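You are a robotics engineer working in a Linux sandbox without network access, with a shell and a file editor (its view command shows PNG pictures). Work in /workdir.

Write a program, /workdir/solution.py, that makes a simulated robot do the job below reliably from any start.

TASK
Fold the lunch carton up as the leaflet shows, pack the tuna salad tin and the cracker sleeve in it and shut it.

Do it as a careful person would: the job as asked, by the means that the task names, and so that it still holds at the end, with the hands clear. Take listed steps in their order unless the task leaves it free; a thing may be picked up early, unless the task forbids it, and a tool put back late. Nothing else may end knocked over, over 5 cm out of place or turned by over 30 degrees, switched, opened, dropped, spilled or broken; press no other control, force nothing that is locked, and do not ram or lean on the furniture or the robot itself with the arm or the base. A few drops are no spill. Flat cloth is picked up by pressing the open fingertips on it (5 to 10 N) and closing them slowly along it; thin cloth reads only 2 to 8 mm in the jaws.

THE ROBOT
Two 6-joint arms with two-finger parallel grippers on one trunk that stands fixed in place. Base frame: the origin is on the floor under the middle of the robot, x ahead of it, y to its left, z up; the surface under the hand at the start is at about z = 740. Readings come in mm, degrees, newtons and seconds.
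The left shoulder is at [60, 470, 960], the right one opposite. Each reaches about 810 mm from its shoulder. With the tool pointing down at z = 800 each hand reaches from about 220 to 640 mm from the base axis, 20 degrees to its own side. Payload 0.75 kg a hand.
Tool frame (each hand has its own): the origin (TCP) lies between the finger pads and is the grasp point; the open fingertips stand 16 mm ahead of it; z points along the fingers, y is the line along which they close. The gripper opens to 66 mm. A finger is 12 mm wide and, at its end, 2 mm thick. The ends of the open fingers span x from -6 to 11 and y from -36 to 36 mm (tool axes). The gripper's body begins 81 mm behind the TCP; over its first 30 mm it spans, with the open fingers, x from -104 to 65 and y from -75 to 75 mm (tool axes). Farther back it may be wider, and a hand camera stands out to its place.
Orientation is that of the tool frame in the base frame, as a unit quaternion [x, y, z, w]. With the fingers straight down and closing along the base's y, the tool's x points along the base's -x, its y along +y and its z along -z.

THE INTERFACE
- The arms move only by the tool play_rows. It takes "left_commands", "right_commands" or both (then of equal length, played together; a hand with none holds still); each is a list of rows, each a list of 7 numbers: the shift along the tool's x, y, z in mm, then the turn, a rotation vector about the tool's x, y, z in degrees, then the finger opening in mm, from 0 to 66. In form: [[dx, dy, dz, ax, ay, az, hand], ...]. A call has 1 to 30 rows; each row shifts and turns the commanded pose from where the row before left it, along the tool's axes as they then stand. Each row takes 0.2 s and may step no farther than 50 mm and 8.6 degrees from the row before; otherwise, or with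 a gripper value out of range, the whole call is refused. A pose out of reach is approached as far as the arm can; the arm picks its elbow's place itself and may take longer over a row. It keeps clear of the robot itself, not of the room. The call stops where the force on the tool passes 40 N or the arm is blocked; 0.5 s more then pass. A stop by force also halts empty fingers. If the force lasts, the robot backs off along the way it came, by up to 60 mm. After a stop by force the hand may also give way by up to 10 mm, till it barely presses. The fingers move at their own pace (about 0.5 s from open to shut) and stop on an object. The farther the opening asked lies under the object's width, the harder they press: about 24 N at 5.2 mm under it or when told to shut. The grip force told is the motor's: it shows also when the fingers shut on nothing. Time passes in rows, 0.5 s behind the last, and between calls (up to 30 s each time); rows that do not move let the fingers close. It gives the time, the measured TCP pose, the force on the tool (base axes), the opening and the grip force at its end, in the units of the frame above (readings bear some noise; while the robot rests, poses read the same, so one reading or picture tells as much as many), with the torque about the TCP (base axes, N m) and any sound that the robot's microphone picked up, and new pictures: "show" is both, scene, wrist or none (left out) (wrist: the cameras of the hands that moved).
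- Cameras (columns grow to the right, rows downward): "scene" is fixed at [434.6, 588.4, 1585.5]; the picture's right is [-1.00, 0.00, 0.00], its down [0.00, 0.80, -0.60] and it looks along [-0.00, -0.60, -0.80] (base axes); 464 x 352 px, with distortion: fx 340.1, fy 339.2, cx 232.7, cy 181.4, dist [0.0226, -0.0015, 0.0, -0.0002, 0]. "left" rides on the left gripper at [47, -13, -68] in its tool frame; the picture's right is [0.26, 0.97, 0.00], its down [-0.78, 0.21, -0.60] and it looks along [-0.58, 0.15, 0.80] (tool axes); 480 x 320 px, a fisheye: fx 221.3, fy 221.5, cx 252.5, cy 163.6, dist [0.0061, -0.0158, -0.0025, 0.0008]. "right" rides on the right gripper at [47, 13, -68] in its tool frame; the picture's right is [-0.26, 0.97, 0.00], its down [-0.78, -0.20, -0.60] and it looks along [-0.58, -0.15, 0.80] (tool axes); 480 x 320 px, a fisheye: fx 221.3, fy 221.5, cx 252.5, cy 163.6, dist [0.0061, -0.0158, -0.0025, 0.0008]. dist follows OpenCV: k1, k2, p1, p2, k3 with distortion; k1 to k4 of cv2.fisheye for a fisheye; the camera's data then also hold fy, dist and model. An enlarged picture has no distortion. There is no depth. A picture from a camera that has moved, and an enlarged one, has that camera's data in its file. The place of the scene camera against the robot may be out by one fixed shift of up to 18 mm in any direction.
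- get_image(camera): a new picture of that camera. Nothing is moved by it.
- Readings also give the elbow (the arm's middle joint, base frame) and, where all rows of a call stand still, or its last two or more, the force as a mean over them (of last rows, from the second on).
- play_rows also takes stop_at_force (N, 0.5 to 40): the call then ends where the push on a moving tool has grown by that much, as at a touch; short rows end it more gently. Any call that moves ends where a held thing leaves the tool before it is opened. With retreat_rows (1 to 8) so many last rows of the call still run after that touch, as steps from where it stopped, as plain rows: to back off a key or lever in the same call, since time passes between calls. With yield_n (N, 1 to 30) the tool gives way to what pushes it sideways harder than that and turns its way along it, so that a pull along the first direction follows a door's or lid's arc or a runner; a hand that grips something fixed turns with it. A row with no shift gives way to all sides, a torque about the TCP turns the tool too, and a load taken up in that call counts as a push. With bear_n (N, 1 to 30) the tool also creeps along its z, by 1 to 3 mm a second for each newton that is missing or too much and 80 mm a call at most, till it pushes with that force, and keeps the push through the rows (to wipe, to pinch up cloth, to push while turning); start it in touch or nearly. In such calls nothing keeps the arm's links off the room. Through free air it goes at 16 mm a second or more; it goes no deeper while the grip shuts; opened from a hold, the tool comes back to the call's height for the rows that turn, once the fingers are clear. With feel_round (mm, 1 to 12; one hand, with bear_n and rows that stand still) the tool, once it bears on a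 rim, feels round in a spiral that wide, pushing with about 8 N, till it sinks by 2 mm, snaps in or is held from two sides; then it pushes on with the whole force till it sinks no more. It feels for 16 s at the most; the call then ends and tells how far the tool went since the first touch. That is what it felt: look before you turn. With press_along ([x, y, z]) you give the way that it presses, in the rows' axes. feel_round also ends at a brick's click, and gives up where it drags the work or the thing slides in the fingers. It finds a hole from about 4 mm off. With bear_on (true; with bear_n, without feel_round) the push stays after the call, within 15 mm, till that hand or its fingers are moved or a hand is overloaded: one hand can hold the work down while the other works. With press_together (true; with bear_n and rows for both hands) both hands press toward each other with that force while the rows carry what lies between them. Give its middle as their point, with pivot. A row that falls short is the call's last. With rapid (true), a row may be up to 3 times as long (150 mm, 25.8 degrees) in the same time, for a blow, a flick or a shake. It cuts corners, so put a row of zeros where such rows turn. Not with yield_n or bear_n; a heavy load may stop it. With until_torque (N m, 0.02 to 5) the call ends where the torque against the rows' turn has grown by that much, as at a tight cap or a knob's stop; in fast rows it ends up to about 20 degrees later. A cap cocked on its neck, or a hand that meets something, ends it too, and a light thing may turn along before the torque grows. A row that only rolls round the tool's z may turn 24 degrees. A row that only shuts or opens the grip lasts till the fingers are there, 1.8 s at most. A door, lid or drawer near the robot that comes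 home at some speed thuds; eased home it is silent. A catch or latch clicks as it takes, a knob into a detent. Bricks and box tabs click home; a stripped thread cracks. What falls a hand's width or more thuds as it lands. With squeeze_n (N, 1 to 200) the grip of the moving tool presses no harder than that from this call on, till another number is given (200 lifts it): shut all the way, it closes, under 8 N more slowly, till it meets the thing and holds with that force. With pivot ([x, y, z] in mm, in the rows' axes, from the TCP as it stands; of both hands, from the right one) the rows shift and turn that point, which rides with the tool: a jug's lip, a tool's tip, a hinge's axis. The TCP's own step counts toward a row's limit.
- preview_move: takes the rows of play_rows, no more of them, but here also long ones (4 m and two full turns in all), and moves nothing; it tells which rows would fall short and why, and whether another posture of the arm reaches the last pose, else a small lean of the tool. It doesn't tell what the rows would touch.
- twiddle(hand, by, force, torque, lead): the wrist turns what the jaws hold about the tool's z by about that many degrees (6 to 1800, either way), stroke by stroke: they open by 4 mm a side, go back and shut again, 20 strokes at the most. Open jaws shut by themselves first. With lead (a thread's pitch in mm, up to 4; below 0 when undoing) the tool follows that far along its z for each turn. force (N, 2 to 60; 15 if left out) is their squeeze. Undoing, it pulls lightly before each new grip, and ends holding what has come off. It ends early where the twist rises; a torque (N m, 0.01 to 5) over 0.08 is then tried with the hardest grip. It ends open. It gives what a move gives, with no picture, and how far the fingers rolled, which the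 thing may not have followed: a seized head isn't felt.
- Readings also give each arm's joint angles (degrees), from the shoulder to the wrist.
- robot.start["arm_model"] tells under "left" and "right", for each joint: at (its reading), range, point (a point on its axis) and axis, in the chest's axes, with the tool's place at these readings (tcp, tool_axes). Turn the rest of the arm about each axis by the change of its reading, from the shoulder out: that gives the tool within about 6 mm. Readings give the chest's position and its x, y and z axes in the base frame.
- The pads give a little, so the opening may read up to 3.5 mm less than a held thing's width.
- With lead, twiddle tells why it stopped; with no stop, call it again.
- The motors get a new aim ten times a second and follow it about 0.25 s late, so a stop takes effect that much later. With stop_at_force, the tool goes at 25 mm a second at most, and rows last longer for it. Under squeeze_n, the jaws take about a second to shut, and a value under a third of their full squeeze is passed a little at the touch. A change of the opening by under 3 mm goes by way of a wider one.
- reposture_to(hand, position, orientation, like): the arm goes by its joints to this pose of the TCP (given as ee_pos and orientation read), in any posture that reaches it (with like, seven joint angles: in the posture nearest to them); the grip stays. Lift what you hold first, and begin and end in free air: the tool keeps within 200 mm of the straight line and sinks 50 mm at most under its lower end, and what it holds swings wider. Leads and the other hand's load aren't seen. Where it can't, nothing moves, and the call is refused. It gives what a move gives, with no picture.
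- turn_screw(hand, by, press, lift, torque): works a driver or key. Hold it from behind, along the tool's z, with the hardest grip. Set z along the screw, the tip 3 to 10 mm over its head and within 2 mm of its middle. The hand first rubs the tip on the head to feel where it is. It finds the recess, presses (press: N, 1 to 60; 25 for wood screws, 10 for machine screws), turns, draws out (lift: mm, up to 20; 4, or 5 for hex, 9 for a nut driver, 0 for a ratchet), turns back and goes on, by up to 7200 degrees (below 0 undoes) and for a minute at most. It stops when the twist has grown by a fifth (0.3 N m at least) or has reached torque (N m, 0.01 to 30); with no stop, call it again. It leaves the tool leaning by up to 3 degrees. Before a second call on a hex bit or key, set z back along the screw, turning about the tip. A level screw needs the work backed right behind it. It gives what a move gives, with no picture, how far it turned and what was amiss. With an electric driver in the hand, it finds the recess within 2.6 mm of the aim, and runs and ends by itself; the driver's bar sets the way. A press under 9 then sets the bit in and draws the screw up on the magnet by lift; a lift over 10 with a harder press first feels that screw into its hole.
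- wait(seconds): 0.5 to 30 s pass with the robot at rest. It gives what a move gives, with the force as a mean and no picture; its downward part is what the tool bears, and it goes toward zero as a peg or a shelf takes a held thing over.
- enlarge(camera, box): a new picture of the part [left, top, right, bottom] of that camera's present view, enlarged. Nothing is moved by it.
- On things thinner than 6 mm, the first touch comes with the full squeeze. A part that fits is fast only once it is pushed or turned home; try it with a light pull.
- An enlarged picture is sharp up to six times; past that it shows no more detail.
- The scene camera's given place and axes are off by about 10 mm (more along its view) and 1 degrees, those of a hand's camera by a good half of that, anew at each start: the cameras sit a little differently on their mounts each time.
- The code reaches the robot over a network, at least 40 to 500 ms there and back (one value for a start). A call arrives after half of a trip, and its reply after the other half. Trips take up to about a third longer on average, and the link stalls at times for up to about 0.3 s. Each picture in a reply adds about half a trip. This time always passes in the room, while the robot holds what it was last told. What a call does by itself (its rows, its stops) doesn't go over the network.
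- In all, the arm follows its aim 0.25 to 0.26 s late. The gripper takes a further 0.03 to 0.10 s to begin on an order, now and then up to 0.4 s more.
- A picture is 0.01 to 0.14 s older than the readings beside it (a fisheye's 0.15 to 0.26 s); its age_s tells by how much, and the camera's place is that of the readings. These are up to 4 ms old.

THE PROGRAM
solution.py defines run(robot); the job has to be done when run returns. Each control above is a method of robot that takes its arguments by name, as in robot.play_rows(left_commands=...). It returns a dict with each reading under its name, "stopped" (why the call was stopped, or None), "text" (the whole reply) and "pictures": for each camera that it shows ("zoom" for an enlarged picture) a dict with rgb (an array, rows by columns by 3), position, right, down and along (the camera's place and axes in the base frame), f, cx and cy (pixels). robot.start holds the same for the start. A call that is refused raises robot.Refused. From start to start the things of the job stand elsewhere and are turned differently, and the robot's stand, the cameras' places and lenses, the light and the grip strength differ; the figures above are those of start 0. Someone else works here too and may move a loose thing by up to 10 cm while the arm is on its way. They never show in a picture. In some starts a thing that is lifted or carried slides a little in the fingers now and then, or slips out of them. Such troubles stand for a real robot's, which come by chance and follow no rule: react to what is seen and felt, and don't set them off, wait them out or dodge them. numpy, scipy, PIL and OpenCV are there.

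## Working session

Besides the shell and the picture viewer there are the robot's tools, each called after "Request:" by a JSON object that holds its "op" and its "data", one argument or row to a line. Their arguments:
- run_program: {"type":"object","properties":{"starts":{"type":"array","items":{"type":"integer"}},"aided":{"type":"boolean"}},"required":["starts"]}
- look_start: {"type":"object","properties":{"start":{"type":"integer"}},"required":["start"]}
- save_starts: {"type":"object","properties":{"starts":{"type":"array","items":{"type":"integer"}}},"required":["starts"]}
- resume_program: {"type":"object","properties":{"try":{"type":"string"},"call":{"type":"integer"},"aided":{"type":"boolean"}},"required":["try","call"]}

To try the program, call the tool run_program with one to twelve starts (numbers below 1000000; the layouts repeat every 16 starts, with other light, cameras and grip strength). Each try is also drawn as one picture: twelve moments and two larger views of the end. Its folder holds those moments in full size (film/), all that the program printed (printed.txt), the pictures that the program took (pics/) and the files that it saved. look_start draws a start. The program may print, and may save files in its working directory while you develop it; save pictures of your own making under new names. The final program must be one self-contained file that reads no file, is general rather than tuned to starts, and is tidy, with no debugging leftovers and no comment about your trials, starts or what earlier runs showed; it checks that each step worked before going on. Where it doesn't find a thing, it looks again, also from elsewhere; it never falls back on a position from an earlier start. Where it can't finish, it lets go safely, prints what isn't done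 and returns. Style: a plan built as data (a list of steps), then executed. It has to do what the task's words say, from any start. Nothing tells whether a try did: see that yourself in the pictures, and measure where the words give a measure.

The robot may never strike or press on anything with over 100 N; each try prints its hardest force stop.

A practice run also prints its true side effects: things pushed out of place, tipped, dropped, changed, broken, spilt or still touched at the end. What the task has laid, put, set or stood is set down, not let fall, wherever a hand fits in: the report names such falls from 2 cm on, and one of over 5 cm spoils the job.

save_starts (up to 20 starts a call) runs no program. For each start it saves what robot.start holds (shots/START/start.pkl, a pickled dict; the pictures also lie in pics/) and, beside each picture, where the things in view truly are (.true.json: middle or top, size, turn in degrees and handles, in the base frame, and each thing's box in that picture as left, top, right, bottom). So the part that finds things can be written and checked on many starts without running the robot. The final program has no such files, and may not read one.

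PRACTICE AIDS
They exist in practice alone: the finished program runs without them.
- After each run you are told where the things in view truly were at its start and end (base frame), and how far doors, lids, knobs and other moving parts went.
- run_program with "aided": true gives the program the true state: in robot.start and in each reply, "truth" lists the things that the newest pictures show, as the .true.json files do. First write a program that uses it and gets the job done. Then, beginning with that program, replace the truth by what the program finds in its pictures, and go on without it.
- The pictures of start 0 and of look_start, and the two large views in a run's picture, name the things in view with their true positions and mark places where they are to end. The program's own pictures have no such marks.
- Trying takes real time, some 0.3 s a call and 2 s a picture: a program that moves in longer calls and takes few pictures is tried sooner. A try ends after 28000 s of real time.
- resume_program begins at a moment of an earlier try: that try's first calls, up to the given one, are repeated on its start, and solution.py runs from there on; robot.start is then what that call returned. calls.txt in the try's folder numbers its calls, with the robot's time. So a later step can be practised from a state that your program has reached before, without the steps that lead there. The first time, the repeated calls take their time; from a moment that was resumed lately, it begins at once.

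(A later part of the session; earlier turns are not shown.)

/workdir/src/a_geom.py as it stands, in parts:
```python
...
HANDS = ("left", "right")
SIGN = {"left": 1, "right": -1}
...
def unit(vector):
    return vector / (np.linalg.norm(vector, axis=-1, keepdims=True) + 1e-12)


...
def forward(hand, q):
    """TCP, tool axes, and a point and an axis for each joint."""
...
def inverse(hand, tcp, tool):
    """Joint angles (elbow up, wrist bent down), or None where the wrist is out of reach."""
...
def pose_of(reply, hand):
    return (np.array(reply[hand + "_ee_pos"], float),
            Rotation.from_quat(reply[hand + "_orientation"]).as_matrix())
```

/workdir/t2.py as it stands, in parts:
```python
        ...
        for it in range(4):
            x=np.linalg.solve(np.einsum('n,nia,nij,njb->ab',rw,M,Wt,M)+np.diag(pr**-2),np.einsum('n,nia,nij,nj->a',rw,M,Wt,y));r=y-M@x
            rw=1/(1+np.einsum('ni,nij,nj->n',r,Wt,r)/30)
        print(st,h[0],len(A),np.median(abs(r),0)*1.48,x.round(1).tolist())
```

View /workdir/start0/pics/000_scene.png

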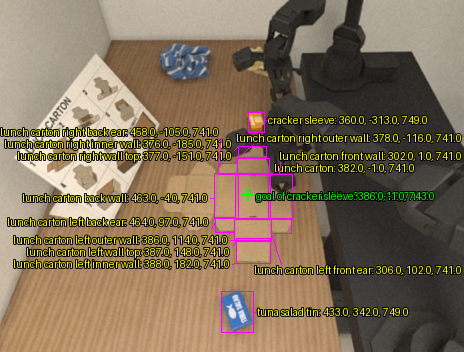

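```bash
cd /workdir && ls runs runs/011_start0 runs/011_start0/pics | head -90; ls v pics | head -60; cat mont.py; cat solution.py | head -60; cat t1.py
```

```text
runs:
002_start1
003_start1
004_start1
005_start1
006_start0
007_start0
008_start0
009_start0
010_start0
011_start0
011_start1
011_start7
012_start0
013_start0

runs/011_start0:
calib.pkl
calls.txt
film
film.png
pics
printed.txt
solution.py

runs/011_start0/pics:
000_left.json
000_left.png
000_right.json
000_right.png
000_scene.json
000_scene.png
002_zoom.json
002_zoom.png
003_zoom.json
003_zoom.png
007_left.json
007_left.png
010_left.json
010_left.png
014_left.json
014_left.png
017_left.json
017_left.png
021_left.json
021_left.png
024_left.json
024_left.png
028_left.json
028_left.png
031_left.json
031_left.png
035_left.json
035_left.png
038_left.json
038_left.png
042_left.json
042_left.png
045_left.json
045_left.png
049_left.json
049_left.png
052_left.json
052_left.png
056_left.json
056_left.png
059_left.json
059_left.png
063_left.json
063_left.png
066_left.json
066_left.png
070_left.json
070_left.png
073_left.json
073_left.png
077_left.json
077_left.png
080_left.json
080_left.png
084_left.json
084_left.png
087_left.json
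087_left.png
091_left.json
091_left.png
096_right.json
096_right.png
099_right.json
099_right.png
pics:

v:
all.png
m.png
s0.png
import sys,cv2,numpy as np,glob,os
def mont(files,out,cols=3,scale=1.0):
    ims=[cv2.imread(f) for f in files]
    H=max(i.shape[0] for i in ims);W=max(i.shape[1] for i in ims)
    rows=(len(ims)+cols-1)//cols
    M=np.zeros((rows*H,cols*W,3),np.uint8)
    for k,(f,i) in enumerate(zip(files,ims)):
        i=i.copy();cv2.putText(i,os.path.basename(f)[:-4],(3,14),0,0.5,(0,255,0),1)
        M[k//cols*H:k//cols*H+i.shape[0],k%cols*W:k%cols*W+i.shape[1]]=i
    if scale!=1: M=cv2.resize(M,None,fx=scale,fy=scale,interpolation=cv2.INTER_CUBIC if scale>1 else cv2.INTER_AREA)
    cv2.imwrite(out,M)
if __name__=='__main__':
    mont(sys.argv[3:],'v/m.png',int(sys.argv[1]),float(sys.argv[2]))
import cv2
import numpy as np
from scipy.spatial.transform import Rotation

TABLE = 740.0
HANDS = ("left", "right")
SIGN = {"left": 1, "right": -1}
OTHER = {"left": "right", "right": "left"}
X, Y, Z = np.eye(3)


# ---------------------------------------------------------------- geometry

def turn(axis, degrees):
    """Rotation matrix about a unit axis."""
    return cv2.Rodrigues(np.asarray(axis, float) * np.radians(degrees))[0]


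def rotvec(matrix):
    """Rotation vector of a matrix, in degrees."""
    return Rotation.from_matrix(matrix).as_rotvec(degrees=True)


def unit(vector):
    return vector / (np.linalg.norm(vector, axis=-1, keepdims=True) + 1e-12)


def aim(azimuth, tilt, roll=0.0):
    """Tool axes with the fingers tilted from straight down toward an azimuth."""
    return turn(Z, azimuth) @ turn(Y, 180 - tilt) @ turn(Z, roll)


# -------------------------------------------------------------- kinematics

UPPER_ARM, FOREARM, HAND = np.array([59.55, 0.0, 300.0]), 300.0, 199.7
JOINT_RANGE = np.array([[-175, 175], [-104, 70], [2, 178], [-175, 175], [-105, 126], [-175, 175]])


def shoulder(hand):
    return np.array([60.0, 470.0 * SIGN[hand], 960.0])


def forward(hand, q):
    """TCP, tool axes, and a point and an axis for each joint."""
    base = turn(Z, q[0])
    elbow = shoulder(hand) + base @ turn(Y, q[1]) @ UPPER_ARM
    fore = base @ turn(Y, q[1] + q[2] - 90) @ turn(X, q[3])
    wrist = elbow + FOREARM * fore[:, 0]
    tool = fore @ turn(Y, q[4]) @ turn(X, q[5]) @ turn(Y, 90)
    points = np.array([shoulder(hand), shoulder(hand), elbow, wrist, wrist, wrist])
    axes = np.array([Z, base[:, 1], base[:, 1], fore[:, 0], fore[:, 1], tool[:, 2]])
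    return wrist + HAND * tool[:, 2], tool, points, axes


def inverse(hand, tcp, tool):
    """Joint angles (elbow up, wrist bent down), or None where the wrist is out of reach."""
    d = tcp - HAND * tool[:, 2] - shoulder(hand)
    upper, far = np.linalg.norm(UPPER_ARM), np.linalg.norm(d)
    if far > upper + FOREARM - 2:
        return None
exec(open('vis0.py').read())
import pickle
np.set_printoptions(precision=1,suppress=True,linewidth=200)
OUT={};ims=[]
for st in (0,1,7):
    D,T,am=pickle.load(open(f'runs/011_start{st}/calib.pkl','rb'))
    M={'front wall':(-80,0),'back wall':(80.7,0),'left inner wall':(0,183.8),'right inner wall':(0,-183.8),'left outer wall':(0,115),'right outer wall':(0,-115),'left wall top':(0,149.8),'right wall top':(0,-149.8),'left back ear':(79,101.2),'right back ear':(79,-101.2),'left front ear':(-79,101.2),'right front ear':(-79,-101.2),'left lid wing':(159,95),'right lid wing':(159,-95)}
    a=np.array([complex(*v) for k,v in M.items()]);b=np.array([complex(*T['lunch carton '+k]['centre'][:2]) for k in M])
    r=((b-b.mean())*(a-a.mean()).conj()).sum();r/=abs(r);o=b.mean()-r*a.mean();pos=(o.real,o.imag);yaw=np.degrees(np.angle(r));print(pos,yaw)
    OUT[st]=[]
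    for h,pc,qc,r,r2,r3 in D:
        c=r3['pictures'][h];tcp,tool=pose_of(r2,h);q=joints_of(r2,h)
        (x,sc,nv,res,w,J,k),Pw=fit(c,pos,yaw,tcp)
        OUT[st].append(dict(h=h,q=q,tcp=tcp,tool=tool,x=x,sc=sc,nv=nv,res=res,w=w,k=k,H=J.T@(J*w[:,None]),cam={k:v for k,v in c.items() if k!='rgb'},pc=pc,qc=qc,F=r2[h+'_contact_force']))
        if st==0 and len(OUT[st])%3==0:
            print(h[0],q,forward(h,q)[0]-tcp,x,int(sc),int(nv))
            im=c['rgb'][...,::-1].copy()
            for p,ww in zip(proj(pert(c,x,tcp),Pw),w): cv2.circle(im,tuple(np.round(p).astype(int)),0,(255,0,0) if ww>.3 else (0,0,255),-1)
            ims.append(im)
pickle.dump(OUT,open('cal_out.pkl','wb'))
cv2.imwrite('v/m.png',np.vstack([np.hstack(ims[i*4:i*4+4]) for i in range(3)]))
```

```bash
cd /workdir && python3 -c "
import pickle
d=pickle.load(open('shots/0/start.pkl','rb'))
for k,v in d.items():
    if k not in('pictures','arm_model'): print(k,str(v)[:200])
for k,v in d['pictures']['left'].items(): print(k,str(v)[:100] if k!='rgb' else v.shape, type(v))
"; ls shots/0 shots/0/pics; cat shots/0/pics/000_scene.true.json | head -c 2500
```

```text
stopped None
text time: 0.0
left_ee_pos: [334.8, 112.2, 982.3]
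left_orientation: [0.003, 1.0, 0.009, -0.006]
left_contact_force: [0.9, -0.1, -0.3]
left_moment: [-0.05, -0.01, 0.02]
left_finger_gap: 66.0
left_finger_for
time 0.0
left_ee_pos [334.8, 112.2, 982.3]
left_orientation [0.003, 1.0, 0.009, -0.006]
left_contact_force [0.9, -0.1, -0.3]
left_moment [-0.05, -0.01, 0.02]
left_finger_gap 66.0
left_finger_force 0.2
left_joint angles [52.5, 19.9, 0.0, 77.7, 0.0, 83.6, 52.2]
left_elbow [156.0, 344.9, 1221.9]
right_ee_pos [321.3, -146.0, 1000.4]
right_orientation [-0.003, 1.0, -0.008, -0.006]
right_contact_force [0.1, -0.3, 0.7]
right_moment [-0.01, 0.0, -0.04]
right_finger_gap 66.0
right_finger_force 0.1
right_joint angles [51.1, 12.5, 0.0, 85.1, 0.0, 83.6, 50.7]
right_elbow [137.0, -374.0, 1239.9]
chest position [0.1, -0.1, 959.9]
chest axes [[1.0, 0.0, 0.0], [0.0, 1.0, 0.0], [0.0, 0.0, 1.0]]
position [ 287.5   97.8 1050.6] <class 'numpy.ndarray'>
right [-0.2521  0.9675  0.0188] <class 'numpy.ndarray'>
down [0.7839 0.1928 0.5902] <class 'numpy.ndarray'>
along [ 0.5673  0.1635 -0.8071] <class 'numpy.ndarray'>
f 221.3 <class 'float'>
cx 252.5 <class 'float'>
cy 163.6 <class 'float'>
fy 221.5 <class 'float'>
dist [ 0.0061 -0.0158 -0.0025  0.0008] <class 'numpy.ndarray'>
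model fisheye <class 'str'>
age_s 0.18 <class 'float'>
rgb (320, 480, 3) <class 'numpy.ndarray'>
shots/0:
pics
start.pkl

shots/0/pics:
000_left.json
000_left.png
000_left.true.json
000_right.json
000_right.png
000_right.true.json
000_scene.json
000_scene.png
000_scene.true.json
{"time_s": 0.0, "things": [{"name": "lunch carton", "centre": [382.0, -1.0, 741.0], "size": [166.0, 98.0, 3.0], "yaw": -92.0, "tilt": 0, "foot_top_z": [740.0, 743.0], "box": [235, 173, 270, 219]}, {"name": "tuna salad tin", "centre": [433.0, 342.0, 749.0], "size": [82.0, 52.0, 18.0], "yaw": -69.0, "tilt": 0, "foot_top_z": [740.0, 758.0], "box": [221, 291, 253, 332]}, {"name": "lunch carton inside", "top": [386.0, -1.0, 743.0], "size": [122.0, 71.0], "yaw": -92.0}, {"name": "cracker sleeve", "centre": [360.0, -313.0, 749.0], "size": [80.0, 48.0, 18.0], "yaw": -81.0, "tilt": 0, "foot_top_z": [740.0, 758.0], "box": [248, 112, 264, 132]}, {"name": "lunch carton left front ear", "centre": [306.0, 102.0, 741.0], "handles": [[311.0, 118.0, 741.0]], "moves": "turns", "axis": [1.0, -0.03, 0.0], "pivot": [303.0, 81.0, 741.0], "now": -0.0, "shut_open": [90.0, 0.0], "box": [271, 218, 291, 233]}, {"name": "lunch carton left outer wall", "centre": [386.0, 114.0, 741.0], "moves": "turns", "axis": [1.0, -0.03, 0.0], "pivot": [385.0, 82.0, 741.0], "now": -0.0, "shut_open": [90.0, 0.0], "box": [234, 218, 271, 240]}, {"name": "lunch carton left wall top", "centre": [387.0, 148.0, 741.0], "moves": "turns", "axis": [1.0, -0.03, 0.0], "pivot": [387.0, 145.0, 741.0], "now": -0.0, "shut_open": [90.0, 0.0], "box": [236, 238, 270, 241]}, {"name": "lunch carton left inner wall", "centre": [388.0, 182.0, 741.0], "handles": [[389.0, 206.0, 741.0]], "moves": "turns", "axis": [1.0, -0.03, 0.0], "pivot": [387.0, 152.0, 741.0],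 "now": -0.0, "shut_open": [90.0, 0.0], "box": [236, 240, 270, 263]}, {"name": "lunch carton right wall top", "centre": [377.0, -151.0, 741.0], "moves": "turns", "axis": [-1.0, 0.03, 0.0], "pivot": [377.0, -148.0, 741.0], "now": -0.0, "shut_open": [90.0, 0.0], "box": [238, 157, 266, 158]}, {"name": "lunch carton right front ear", "centre": [300.0, -100.0, 741.0], "handles": [[303.0, -116.0, 741.0]], "moves": "turns", "axis": [-1.0, 0.03, 0.0], "pivot": [298.0, -79.0, 741.0], "now": -0.0, "shut_open": [90.0, 0.0]}, {"name": "lunch carton right inner wall", "centre": [376.0, -185.0, 741.0], "handles": [[375.0, -208.0, 741.0]], "moves": "turns", "axis": [-1.0, 0.03, 0.0], "pivot": [377.0, -154.0, 741.0], "now": -0.0, "shut_open": [90.0, 0.0], "box": [238, 146, 266, 157]}, {"name": "lunch carton right outer wall", "centre": [378.0, -116.0, 741.0], "moves": "turns", "axis": [-1.0, 0.03, 0.0], "pivot": [379.0, -85.0, 741.0], "now": -0.0, "shut_open": [90.0, 0.0], "box": [
```

```bash
cd /workdir && ls runs/00[2-5]*/pics | head -80; cat runs/008_start0/printed.txt | cut -c1-200 | tail -70
```

```text
runs/002_start1/pics:
000_left.json
000_left.png
000_right.json
000_right.png
000_scene.json
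000_scene.png
001_zoom.json
001_zoom.png
002_zoom.json
002_zoom.png
003_right.json
003_right.png
003_scene.json
003_scene.png
004_zoom.json
004_zoom.png

runs/003_start1/pics:
000_left.json
000_left.png
000_right.json
000_right.png
000_scene.json
000_scene.png
002_right.json
002_right.png
002_scene.json
002_scene.png
003_zoom.json
003_zoom.png
004_zoom.json
004_zoom.png
005_zoom.json
005_zoom.png
006_zoom.json
006_zoom.png
007_zoom.json
007_zoom.png
008_zoom.json
008_zoom.png
009_zoom.json
009_zoom.png
010_right.json
010_right.png
010_scene.json
010_scene.png
011_zoom.json
011_zoom.png
012_left.json
012_left.png
012_scene.json
012_scene.png
013_zoom.json
013_zoom.png

runs/004_start1/pics:
000_left.json
000_left.png
000_right.json
000_right.png
000_scene.json
000_scene.png
001_right.json
001_right.png
001_scene.json
001_scene.png
002_zoom.json
002_zoom.png
003_zoom.json
003_zoom.png
004_zoom.json
004_zoom.png
005_zoom.json
005_zoom.png
006_zoom.json
006_zoom.png
007_zoom.json
007_zoom.png
008_zoom.json
l t 5.2 at [ -2.1 230.3  77.2] err [-2.3 -4.6 -2.8] F [5.1, -0.9, -3.3] g 66.0 
r t 5.2 at [ -1.  -17.8  43. ] err [-1.   2.3  3. ] F [-2.6, -2.2, 2.4] g 66.0 
r t 8.1 at [ -1.4 -18.3   7.9] err [ 3.6  7.7 19.9] F [-6.4, -8.9, 19.2] g 66.0 
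  LOOK  [387.0, 5.0, 741.0] -92.0 0 
l t 9.6 at [ 23.1 225.7   2.9] err [-1.9 -2.2  2.9] F [-3.1, 1.9, 3.2] g 66.0 
l t 10.4 at [ 24.3 224.4  -3.2] err [-0.8 -2.5  2.8] F [-3.9, 2.4, 3.8] g 66.0 
  LOOK  [387.0, 6.0, 741.0] -92.0 0 
l t 11.9 at [ 23.8 217.6  -3.3] err [-1.3 -2.4  2.7] F [-4.3, 2.0, 2.9] g 66.0 
  LOOK  [387.0, 6.0, 741.0] -92.0 0 
l t 13.2 at [ 19.7 217.1  -3.6] err [-0.4  1.8  2.4] F [-5.5, 4.9, 3.1] g 66.0 
  LOOK  [388.0, 6.0, 741.0] -93.0 0 
l t 14.7 at [ 20.8 217.1  -3.8] err [1.  5.7 2.2] F [-7.6, 8.0, 5.2] g 66.0 
  LOOK  [389.0, 5.0, 741.0] -94.0 0 
l t 16.1 at [ 22.1 216.6  -3.8] err [ 3.6 10.1  2.2] F [-6.7, 9.9, 7.6] g 66.0 
  LOOK  [391.0, 4.0, 741.0] -95.0 0 
l t 18.0 at [ 20.3 217.1  -1.6] err [ 1.1 10.8 -6.6] F [-2.1, 5.6, -2.0] g 66.0 
  LOOK  [392.0, 3.0, 741.0] -96.0 0 low=1
l t 19.7 at [ 23.4 215.3   4.7] err [  0.7  12.4 -10.3] F [-1.1, 5.9, -4.2] g 66.0 
  LOOK  [393.0, 3.0, 741.0] -96.0 0 liw=3 low=1 lwt=3
l t 21.8 at [ 22.4 211.1  20.8] err [ 3.7 14.5 -9.2] F [0.1, 6.6, -3.3] g 66.0 
  LOOK  [394.0, 2.0, 741.0] -97.0 0 liw=12 lwt=11
l t 24.4 at [ 23.7 192.   45.7] err [ 4.5 10.2 -4.3] F [-1.2, 5.7, 0.8] g 66.0 
  LOOK  [395.0, 1.0, 741.0] -98.0 0 liw=39 lwt=13
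l t 26.9 at [ 24.2 162.9  58.9] err [-0.4  3.  -1.1] F [-4.5, 3.8, 0.7] g 66.0 
  LOOK  [395.0, 1.0, 741.0] -98.0 0 liw=71 lwt=11
l t 30.6 at [ 24.5 120.   72.1] err [-0.4  0.1  2.1] F [-5.0, 3.9, 0.3] g 66.0 
  LOOK  [395.0, 1.0, 741.0] -98.0 0 liw=40
  LOOK  [395.0, 1.0, 741.0] -98.0 0 liw=40
```

View /workdir/runs/008_start0/film.png

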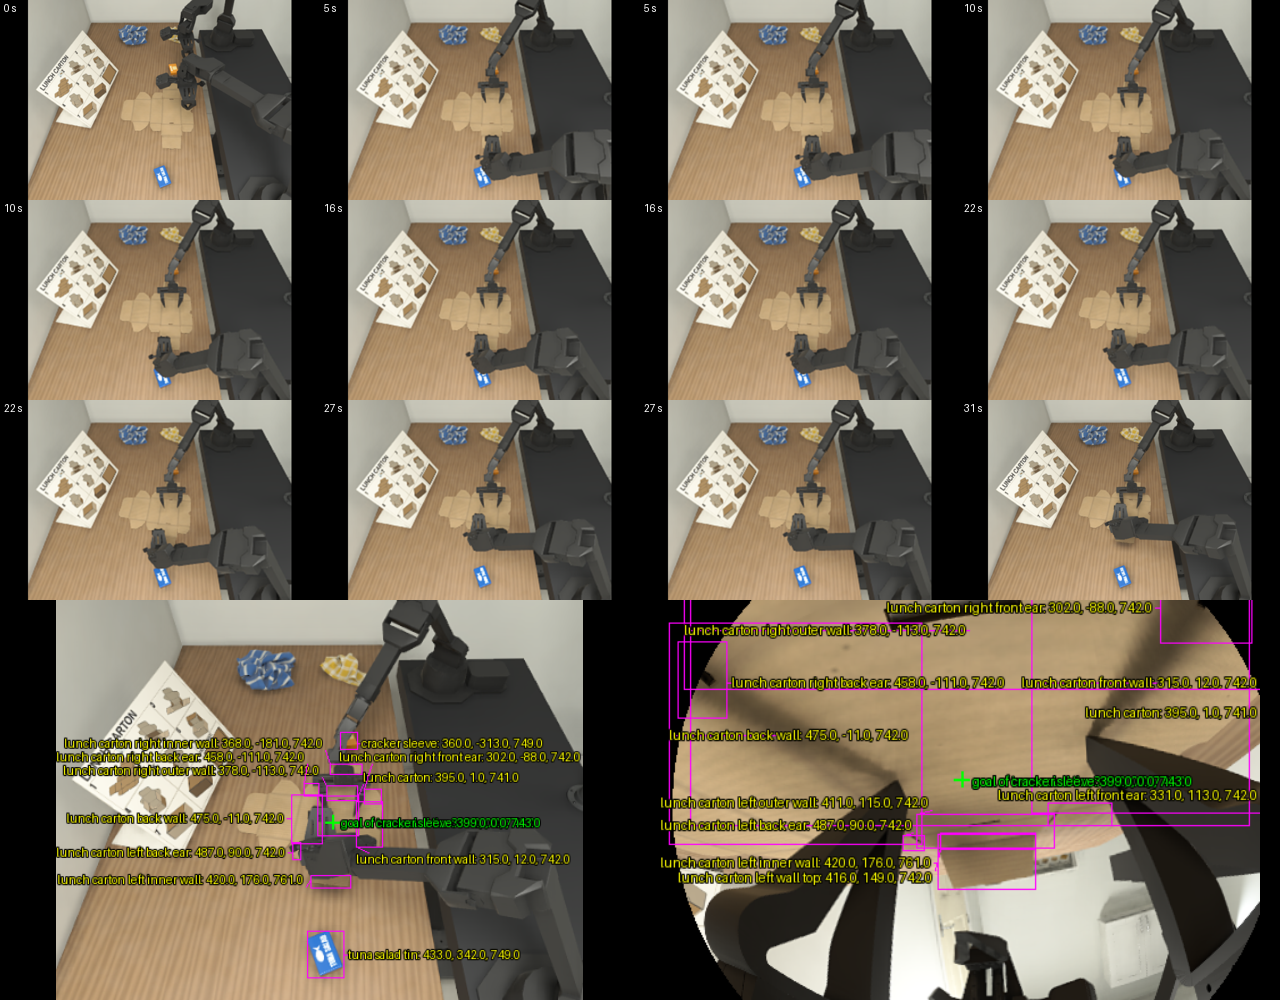

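```bash
cd /workdir && ls runs/005_start1/pics/*.png runs/004_start1/pics/*.png | tr '\n' ' '; python3 mont.py 4 0.7 runs/005_start1/pics/*zoom.png
```

```text
runs/004_start1/pics/000_left.png runs/004_start1/pics/000_right.png runs/004_start1/pics/000_scene.png runs/004_start1/pics/001_right.png runs/004_start1/pics/001_scene.png runs/004_start1/pics/002_zoom.png runs/004_start1/pics/003_zoom.png runs/004_start1/pics/004_zoom.png runs/004_start1/pics/005_zoom.png runs/004_start1/pics/006_zoom.png runs/004_start1/pics/007_zoom.png runs/004_start1/pics/008_zoom.png runs/004_start1/pics/009_zoom.png runs/004_start1/pics/010_zoom.png runs/005_start1/pics/000_left.png runs/005_start1/pics/000_right.png runs/005_start1/pics/000_scene.png runs/005_start1/pics/004_zoom.png runs/005_start1/pics/005_zoom.png runs/005_start1/pics/006_zoom.png runs/005_start1/pics/007_zoom.png runs/005_start1/pics/008_zoom.png runs/005_start1/pics/011_left.png runs/005_start1/pics/011_scene.png runs/005_start1/pics/014_zoom.png runs/005_start1/pics/015_zoom.png runs/005_start1/pics/019_zoom.png runs/005_start1/pics/020_zoom.png runs/005_start1/pics/024_zoom.png runs/005_start1/pics/025_zoom.png runs/005_start1/pics/028_zoom.png runs/005_start1/pics/029_zoom.png runs/005_start1/pics/033_zoom.png runs/005_start1/pics/034_zoom.png runs/005_start1/pics/038_zoom.png runs/005_start1/pics/039_zoom.png 
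```

View /workdir/v/m.png

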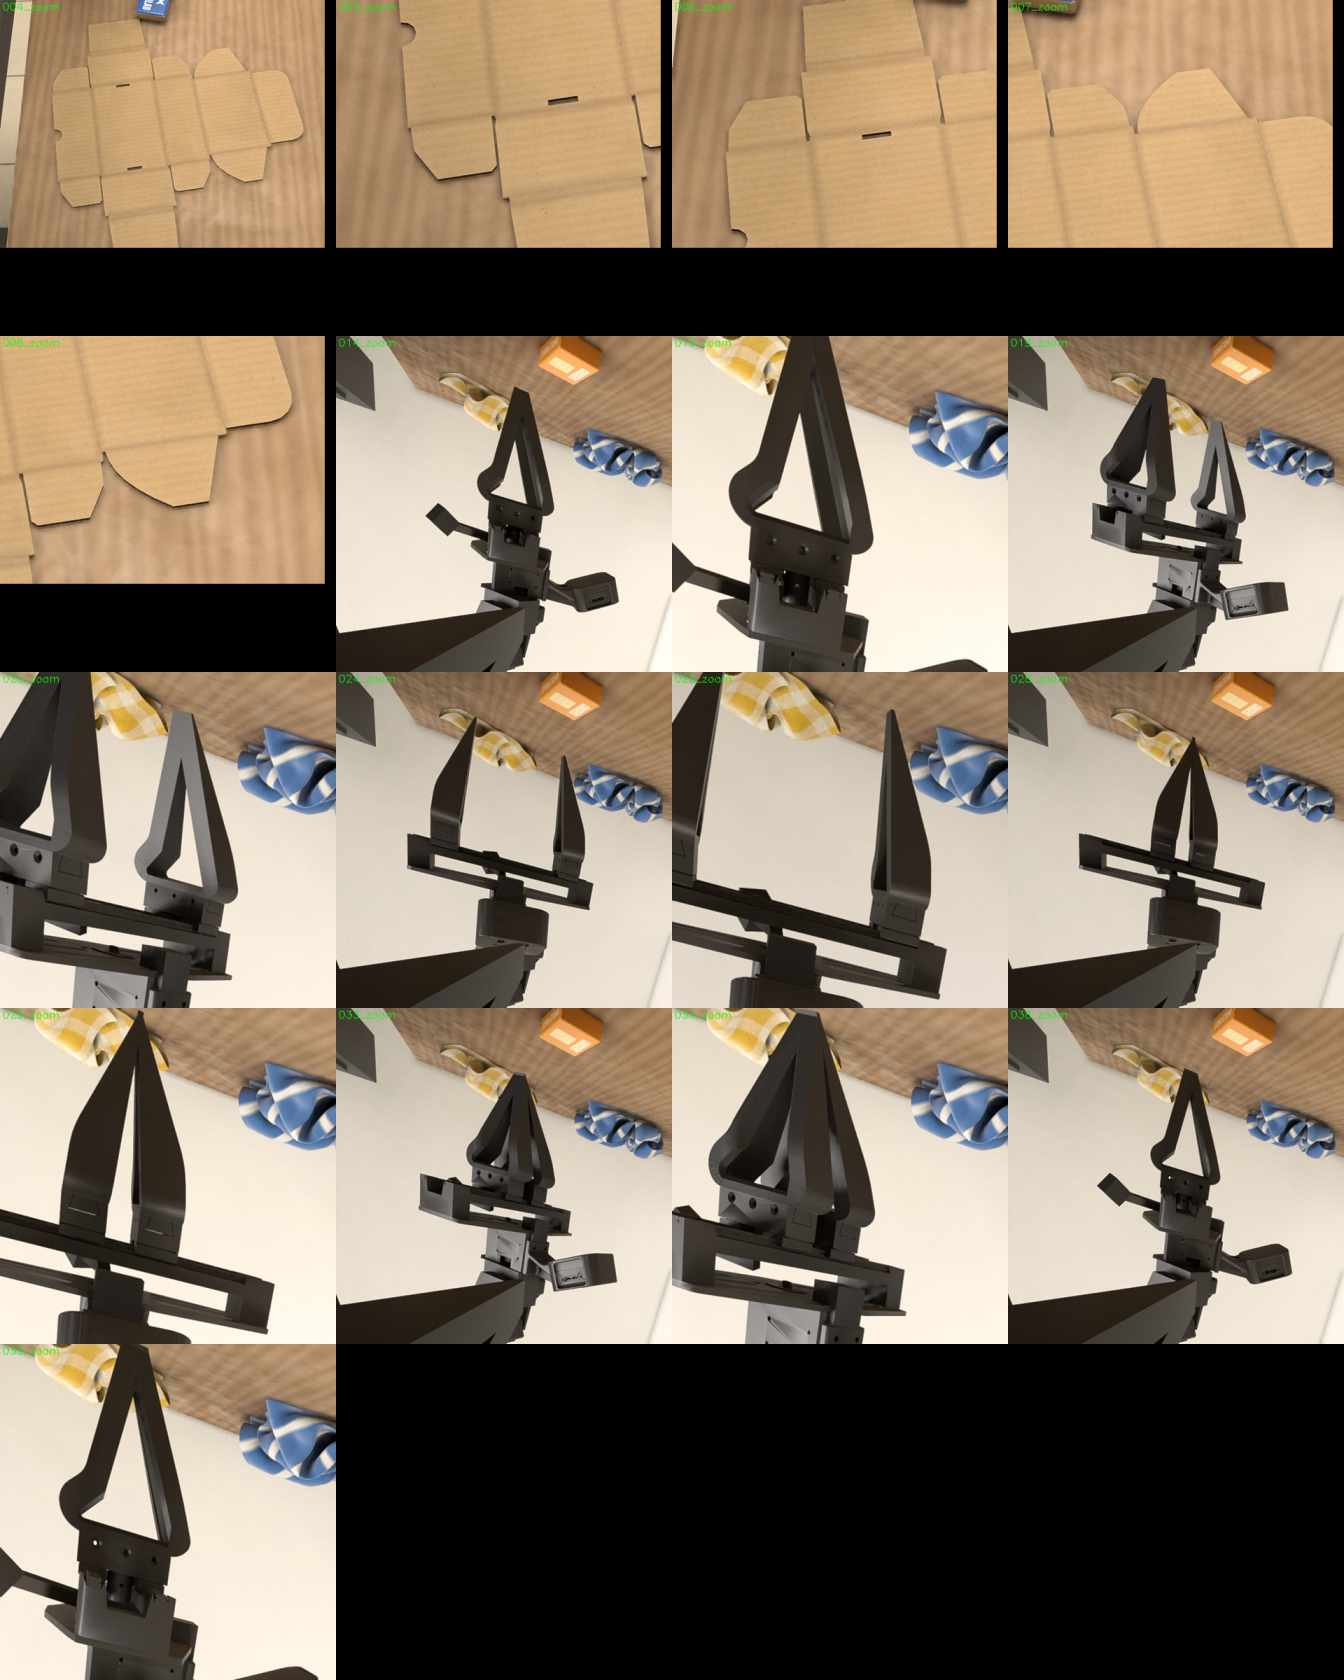

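```bash
cd /workdir && cat > t5.py <<'E'
exec(open('src/a_geom.py').read())
import pickle
np.set_printoptions(precision=2,suppress=True,linewidth=200)
for st in (0,1,7):
  D,T,am=pickle.load(open(f'runs/011_start{st}/calib.pkl','rb'))
  for hh in HANDS:
    E=[];TQ=[]
    for h,pc,qc,r,r2,r3 in D:
        if h!=hh: continue
        q=inverse(h,*pose_of(r2,h));qq=inverse(h,pc,Rotation.from_quat(qc).as_matrix())
        if q is None or qq is None or abs(qq-q).max()>3 or q[4]<30: continue
        tcp,tool,pts,ax=forward(h,q)
        tq=np.cross(ax,tcp-pts)@np.array(r2[h+'_contact_force'])/1000+ax@np.array(r2[h+'_moment'])
        E.append(qq-q);TQ.append(-tq)
    E=np.array(E);TQ=np.array(TQ)
    print(st,hh,len(E),'kp',np.array([np.polyfit(TQ[:,j],np.radians(E[:,j]),1)[0]**-1 for j in range(6)]).round(0),'corr',np.array([np.corrcoef(E[:,j],TQ[:,j])[0,1] for j in range(6)]),'|tq|',np.median(abs(TQ),0),'|e|',np.median(abs(E),0),'mean',E.mean(0))
    if st==0 and hh=='left': print(np.c_[E,TQ])
E
python3 t5.py; cat runs/010_start0/printed.txt | grep LOOK | cut -c1-120; head -30 runs/013_start0/printed.txt | cut -c1-200
```

```text
0 left 10 kp [-679.  156.  170.  103. -302.   13.] corr [-0.12  0.35  0.95  0.44 -0.59  0.65] |tq| [0.25 0.37 2.06 0.22 1.23 0.05] |e| [0.2  0.53 0.42 0.15 0.22 0.23] mean [ 0.05 -0.04  0.   -0.   -0.18  0.16]
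[[-0.25  0.57  0.19 -0.7  -0.07  1.   -0.26  0.76 -0.68 -0.12 -0.26  0.04]
 [ 0.23 -0.88 -0.14  0.25 -0.17 -0.27  0.4  -1.82 -1.11 -0.19 -0.01 -0.04]
 [ 0.02  0.26 -0.27 -0.03  0.07 -0.01 -0.3  -0.18 -2.21 -0.17 -1.51 -0.04]
 [ 0.22 -0.89  1.21  0.08 -0.77  0.37  0.11 -0.04  2.18  0.31  1.53  0.07]
 [-0.18  0.54 -0.38 -0.17 -0.52  0.23  0.25 -0.37 -2.02 -0.23 -1.29  0.05]
 [ 0.22  0.46 -0.79  0.06  0.51 -0.15 -0.   -0.6  -2.11 -0.12 -1.17 -0.07]
 [-0.18  0.52 -0.41  0.34 -0.27  0.22  0.39 -0.29 -2.11  0.21 -1.42  0.08]
 [ 0.18 -1.13  0.77 -0.09 -0.49  0.34 -0.32 -0.38  1.62  0.29  0.92  0.01]
 [-0.05  0.48 -0.57 -0.13  0.09 -0.16 -0.03 -0.55 -2.34 -0.29 -1.35 -0.06]
 [ 0.26 -0.3   0.43  0.4  -0.13 -0.   -0.25  0.09  1.45  0.33  0.63  0.02]]
0 right 15 kp [  237.  -265.   242.  -340. -1401.     8.] corr [ 0.41 -0.16  0.91 -0.1  -0.21  0.75] |tq| [0.35 0.24 2.05 0.15 1.2  0.05] |e| [0.18 0.4  0.49 0.22 0.26 0.39] mean [-0.03 -0.18  0.1  -0.08 -0.24  0.01]
1 left 10 kp [281. 156. 272. 688. 770.   7.] corr [0.23 0.35 0.75 0.07 0.39 0.76] |tq| [0.28 0.31 1.36 0.18 0.93 0.04] |e| [0.25 0.4  0.25 0.33 0.16 0.46] mean [ 0.11 -0.26  0.2  -0.32 -0.19  0.42]
1 right 15 kp [ 230.  222.  298. -258. -786.   11.] corr [ 0.39  0.25  0.79 -0.14 -0.3   0.68] |tq| [0.26 0.22 1.65 0.14 1.12 0.07] |e| [0.22 0.39 0.32 0.33 0.3  0.38] mean [-0.09 -0.16  0.04 -0.31 -0.28 -0.03]
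7 left 10 kp [  292.    98.   282.   192. 16468.    11.] corr [0.19 0.47 0.73 0.25 0.01 0.59] |tq| [0.22 0.34 1.69 0.17 0.98 0.04] |e| [0.24 0.5  0.39 0.11 0.25 0.21] mean [ 0.05 -0.11 -0.   -0.11 -0.11 -0.  ]
7 right 15 kp [  178.   125.   360.  -659. -1503.     9.] corr [ 0.47  0.38  0.76 -0.06 -0.22  0.74] |tq| [0.24 0.56 1.76 0.09 1.14 0.05] |e| [0.13 0.52 0.32 0.25 0.32 0.34] mean [ 0.03 -0.12  0.09 -0.18 -0.3  -0.01]
  LOOK hold 70 [397.0, 5.0, 741.0] -98.0 0 liw=60 low=4 lwt=4
  LOOK rel [397.0, 4.0, 741.0] -99.0 0 liw=40 low=1 lwt=1
  LOOK hold 100 [398.0, 3.0, 741.0] -99.0 0 liw=78 low=9 lwt=9
  LOOK rel [398.0, 2.0, 741.0] -100.0 0 liw=42 low=1 lwt=2
  LOOK hold 130 [397.0, -9.0, 741.0] -102.0 0 liw=91 low=9 lwt=11
  LOOK rel [397.0, -12.0, 742.0] -102.0 0 liw=52 low=5 lwt=3
  LOOK 10 s [397.0, -12.0, 742.0] -102.0 0 liw=52 low=4 lwt=3
  LOOK hold long 130 [394.0, -26.0, 741.0] -104.0 0 liw=95 low=6 lwt=9
  LOOK rel [394.0, -27.0, 742.0] -104.0 0 liw=59 low=3 lwt=2
  LOOK hold 160 [392.0, -36.0, 741.0] -105.0 0 liw=132 lwt=9
  LOOK rel [392.0, -37.0, 741.0] -106.0 0 liw=88 low=1 lwt=4
  LOOK hold 180 [391.0, -41.0, 741.0] -107.0 0 liw=155 lwt=14
  LOOK rel [391.0, -41.0, 741.0] -107.0 0 liw=110 lwt=4
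  LOOK 10 s [391.0, -41.0, 741.0] -107.0 0 liw=107 lwt=4
  LOOK 10 s [391.0, -41.0, 741.0] -107.0 0 liw=106 low=1 lwt=4
```

```bash
cd /workdir && cat > t6.py <<'E'
exec(open('vis0.py').read())
import pickle,sys
np.set_printoptions(precision=2,suppress=True,linewidth=200)
OUT=pickle.load(open('cal_out.pkl','rb'))
def design(d,mode):
    tcp,tool,pts,ax=forward(d['h'],d['q']);k=np.pi/180
    J=np.r_[np.cross(ax,tcp-pts).T*k,ax.T]
    C=np.block([[tool,np.cross(tool.T,tcp-d['cam']['position']).T*k],[np.zeros((3,3)),tool]])
    cols=[J,C];pr=[2]*6+[4]*3+[.5]*3
    if 't' in mode: cols.append(np.eye(6)[:,:3]);pr+=[4]*3
    if 'r' in mode: cols.append(np.r_[np.cross(np.eye(3)[:2],tcp-pts[0]).T*k,np.eye(3)[:,:2]]);pr+=[.5]*2
    if 'l' in mode: cols.append(np.r_[np.c_[unit(pts[2]-pts[1]),unit(pts[3]-pts[2])],np.zeros((3,2))]);pr+=[3]*2
    if 'g' in mode: cols.append(J*(d['q']-[-50*SIGN[d['h']],20,90,0,60,0])/100);pr+=[1]*6
    if 's' in mode:
        ms=[(0.8,(pts[1]*.3+pts[2]*.7),2),(0.7,(pts[2]+pts[3])/2,3),(0.6,pts[3]+tool[:,2]*75-tool[:,0]*12,6)]
        tq=np.array([sum(np.cross(p-pts[j],[0,0,-9.81*m])@ax[j]/1000 for m,p,k in ms if j<k) for j in range(6)])
        cols.append((J*tq)[:,1:5]);pr+=[.5,.5,2,2]
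    return np.hstack(cols),np.array(pr,float)
CAL={}
for mode in ('','l','g','s','r','tr','trlgs','t'):
  print(mode);tot=[]
  for st in OUT:
    for h in HANDS:
        A=[d for d in OUT[st] if d['h']==h and d['sc']>.5*d['nv'] and d['sc']>100]
        M=np.array([design(d,mode)[0] for d in A]);pr=design(A[0],mode)[1];y=np.array([d['x'] for d in A])
        Wt=np.array([np.linalg.inv(np.linalg.inv(d['H'])*2+np.diag([.3,.3,.3,.1,.1,.1])**2) for d in A]);rw=np.ones(len(A))
        for it in range(4):
            x=np.linalg.solve(np.einsum('n,nia,nij,njb->ab',rw,M,Wt,M)+np.diag(pr**-2),np.einsum('n,nia,nij,nj->a',rw,M,Wt,y));r=y-M@x
            chi=np.einsum('ni,nij,nj->n',r,Wt,r);rw=1/(1+chi/30)
        tot.append(np.median(chi))
        if mode in('t','s','trlgs'): print(st,h[0],len(A),np.median(abs(r),0)*1.48,x.round(1).tolist())
        CAL[st,h]=x.round(2).tolist()
  print(np.array(tot))
open('cal.txt','w').write(repr(CAL))
E
python3 t6.py
```

```text
[ 5.6  10.05  5.    5.3  10.66  4.27]
l
[5.01 8.12 3.76 5.47 9.03 3.77]
g
[4.01 3.68 3.67 4.54 5.99 3.31]
s
0 l 24 [1.01 0.46 0.69 0.12 0.13 0.14] [0.8, 0.7, -0.9, -1.6, 1.5, 1.5, -5.8, -6.1, -7.4, 0.2, -0.4, 0.2, -0.1, 0.1, 0.2, -0.3]
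0 r 25 [0.7  1.04 1.05 0.2  0.14 0.15] [0.1, 1.8, -1.7, -0.7, 1.9, -1.8, 2.2, -6.1, 2.6, 0.1, -0.4, -0.0, -0.2, 0.2, -0.8, -0.4]
1 l 24 [0.63 0.57 0.47 0.15 0.15 0.19] [1.4, 0.2, -0.6, -3.6, 1.5, 1.8, 1.5, -0.5, -0.9, 0.5, -0.3, 0.1, -0.0, 0.1, 0.6, 0.0]
1 r 22 [0.39 0.63 0.54 0.15 0.17 0.1 ] [0.5, 0.5, -0.8, -1.3, 0.0, 1.0, -0.1, 1.2, -4.4, 0.3, -0.0, 0.0, -0.1, 0.2, -0.1, 0.3]
7 l 24 [0.97 1.07 1.15 0.38 0.48 0.24] [0.2, -1.3, 1.6, -2.1, -2.5, 3.1, 0.5, -0.1, 2.1, -0.0, 0.1, 0.2, 0.1, -0.1, 0.7, 0.5]
7 r 21 [0.53 0.48 0.71 0.11 0.26 0.05] [-0.2, 0.2, -0.3, 0.9, -0.6, -1.0, 4.7, 3.4, -8.5, -0.7, -0.0, -0.1, -0.1, 0.3, 0.7, -0.1]
[4.41 8.12 4.68 4.46 8.87 3.29]
r
[3.27 5.63 4.   3.72 7.42 4.45]
tr
[2.01 3.53 1.47 3.08 3.67 3.54]
trlgs
0 l 24 [0.43 0.32 0.35 0.09 0.07 0.13] [0.5, -0.0, 0.0, -1.5, 1.3, 1.5, -5.8, -7.0, -7.8, 0.0, -0.4, 0.2, 4.7, -0.4, -3.8, -0.2, 0.3, 0.4, -0.8, -0.1, 0.4, -0.4, -0.0, -0.2, 0.0, -0.1, 0.0, -0.1, 0.1]
0 r 25 [0.52 0.54 0.69 0.15 0.14 0.15] [0.0, 0.7, -0.6, -0.7, 1.7, -2.0, 1.8, -5.9, 0.2, 0.1, -0.3, -0.1, 5.3, 4.9, -1.9, 0.1, 0.1, -3.0, -2.0, -0.0, -0.2, -0.2, 0.2, -0.1, 0.0, -0.1, 0.1, -0.8, -0.5]
1 l 24 [0.37 0.44 0.32 0.14 0.08 0.1 ] [1.0, -0.4, -0.0, -3.5, 1.3, 1.6, 1.4, -1.6, -0.6, 0.3, -0.2, 0.1, 4.0, 2.7, -2.1, -0.2, 0.2, -0.5, 0.3, -0.2, 0.1, -0.3, -0.1, -0.2, -0.0, -0.0, 0.0, -0.2, 0.2]
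1 r 22 [0.47 0.66 0.47 0.1  0.08 0.1 ] [0.2, 1.2, -0.9, -1.2, 0.1, 0.7, 0.1, 1.2, -6.9, 0.3, -0.1, 0.0, -0.8, 3.6, 0.0, 0.1, -0.3, -1.8, -0.9, -0.2, 0.4, 0.1, 0.1, -0.0, -0.0, -0.1, 0.2, 0.1, 0.1]
7 l 24 [0.29 0.48 1.12 0.18 0.24 0.08] [0.5, 0.6, 0.9, -2.2, -2.6, 3.3, -0.4, 1.1, 1.6, 0.2, 0.3, 0.2, -5.8, -0.4, -0.7, -0.0, -0.5, -0.3, -0.7, -0.1, 0.3, -0.6, -0.1, -0.4, -0.0, -0.1, -0.1, 0.3, -0.3]
7 r 21 [0.42 0.28 0.51 0.1  0.13 0.06] [-0.4, 0.7, -0.7, 0.8, -0.5, -1.2, 4.6, 3.2, -10.2, -0.7, -0.0, -0.1, -1.3, 2.2, 0.7, 0.2, -0.3, -2.8, -0.8, 0.4, -0.3, 0.4, 0.1, 0.3, -0.0, -0.0, 0.2, 0.5, -0.1]
[1.32 1.97 1.17 1.95 3.38 1.85]
t
0 l 24 [0.59 0.37 0.55 0.17 0.11 0.14] [0.4, -0.2, -0.2, -1.5, 1.4, 1.3, -6.0, -6.5, -7.1, 0.1, -0.3, 0.2, 3.7, 0.9, -2.0]
0 r 25 [0.75 0.82 0.97 0.2  0.11 0.15] [0.2, -0.2, -0.0, -0.5, 1.9, -1.7, 2.0, -5.5, 2.0, 0.2, -0.4, -0.0, 5.8, 2.9, -3.4]
1 l 24 [0.31 0.42 0.33 0.18 0.13 0.12] [0.9, -0.5, -0.1, -3.6, 1.5, 1.4, 1.3, -1.3, -0.7, 0.4, -0.1, 0.1, 3.9, 3.0, -2.9]
1 r 22 [0.6  0.8  0.55 0.13 0.19 0.13] [0.1, 0.0, 0.0, -1.1, 0.1, 0.6, -0.0, 1.4, -6.1, 0.4, -0.0, 0.0, -0.8, 3.8, -1.4]
7 l 24 [0.34 0.84 1.3  0.25 0.27 0.13] [0.7, -0.2, 0.5, -2.1, -2.4, 3.6, 0.0, 0.6, 1.6, 0.1, 0.2, 0.2, -6.3, -0.9, -0.1]
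7 r 21 [0.57 0.5  0.99 0.15 0.2  0.04] [-0.4, -0.2, 0.3, 0.9, -0.5, -1.3, 4.6, 3.5, -9.8, -0.7, 0.0, -0.1, -1.2, 1.6, -1.3]
[2.56 3.81 1.96 3.76 7.92 3.71]
```

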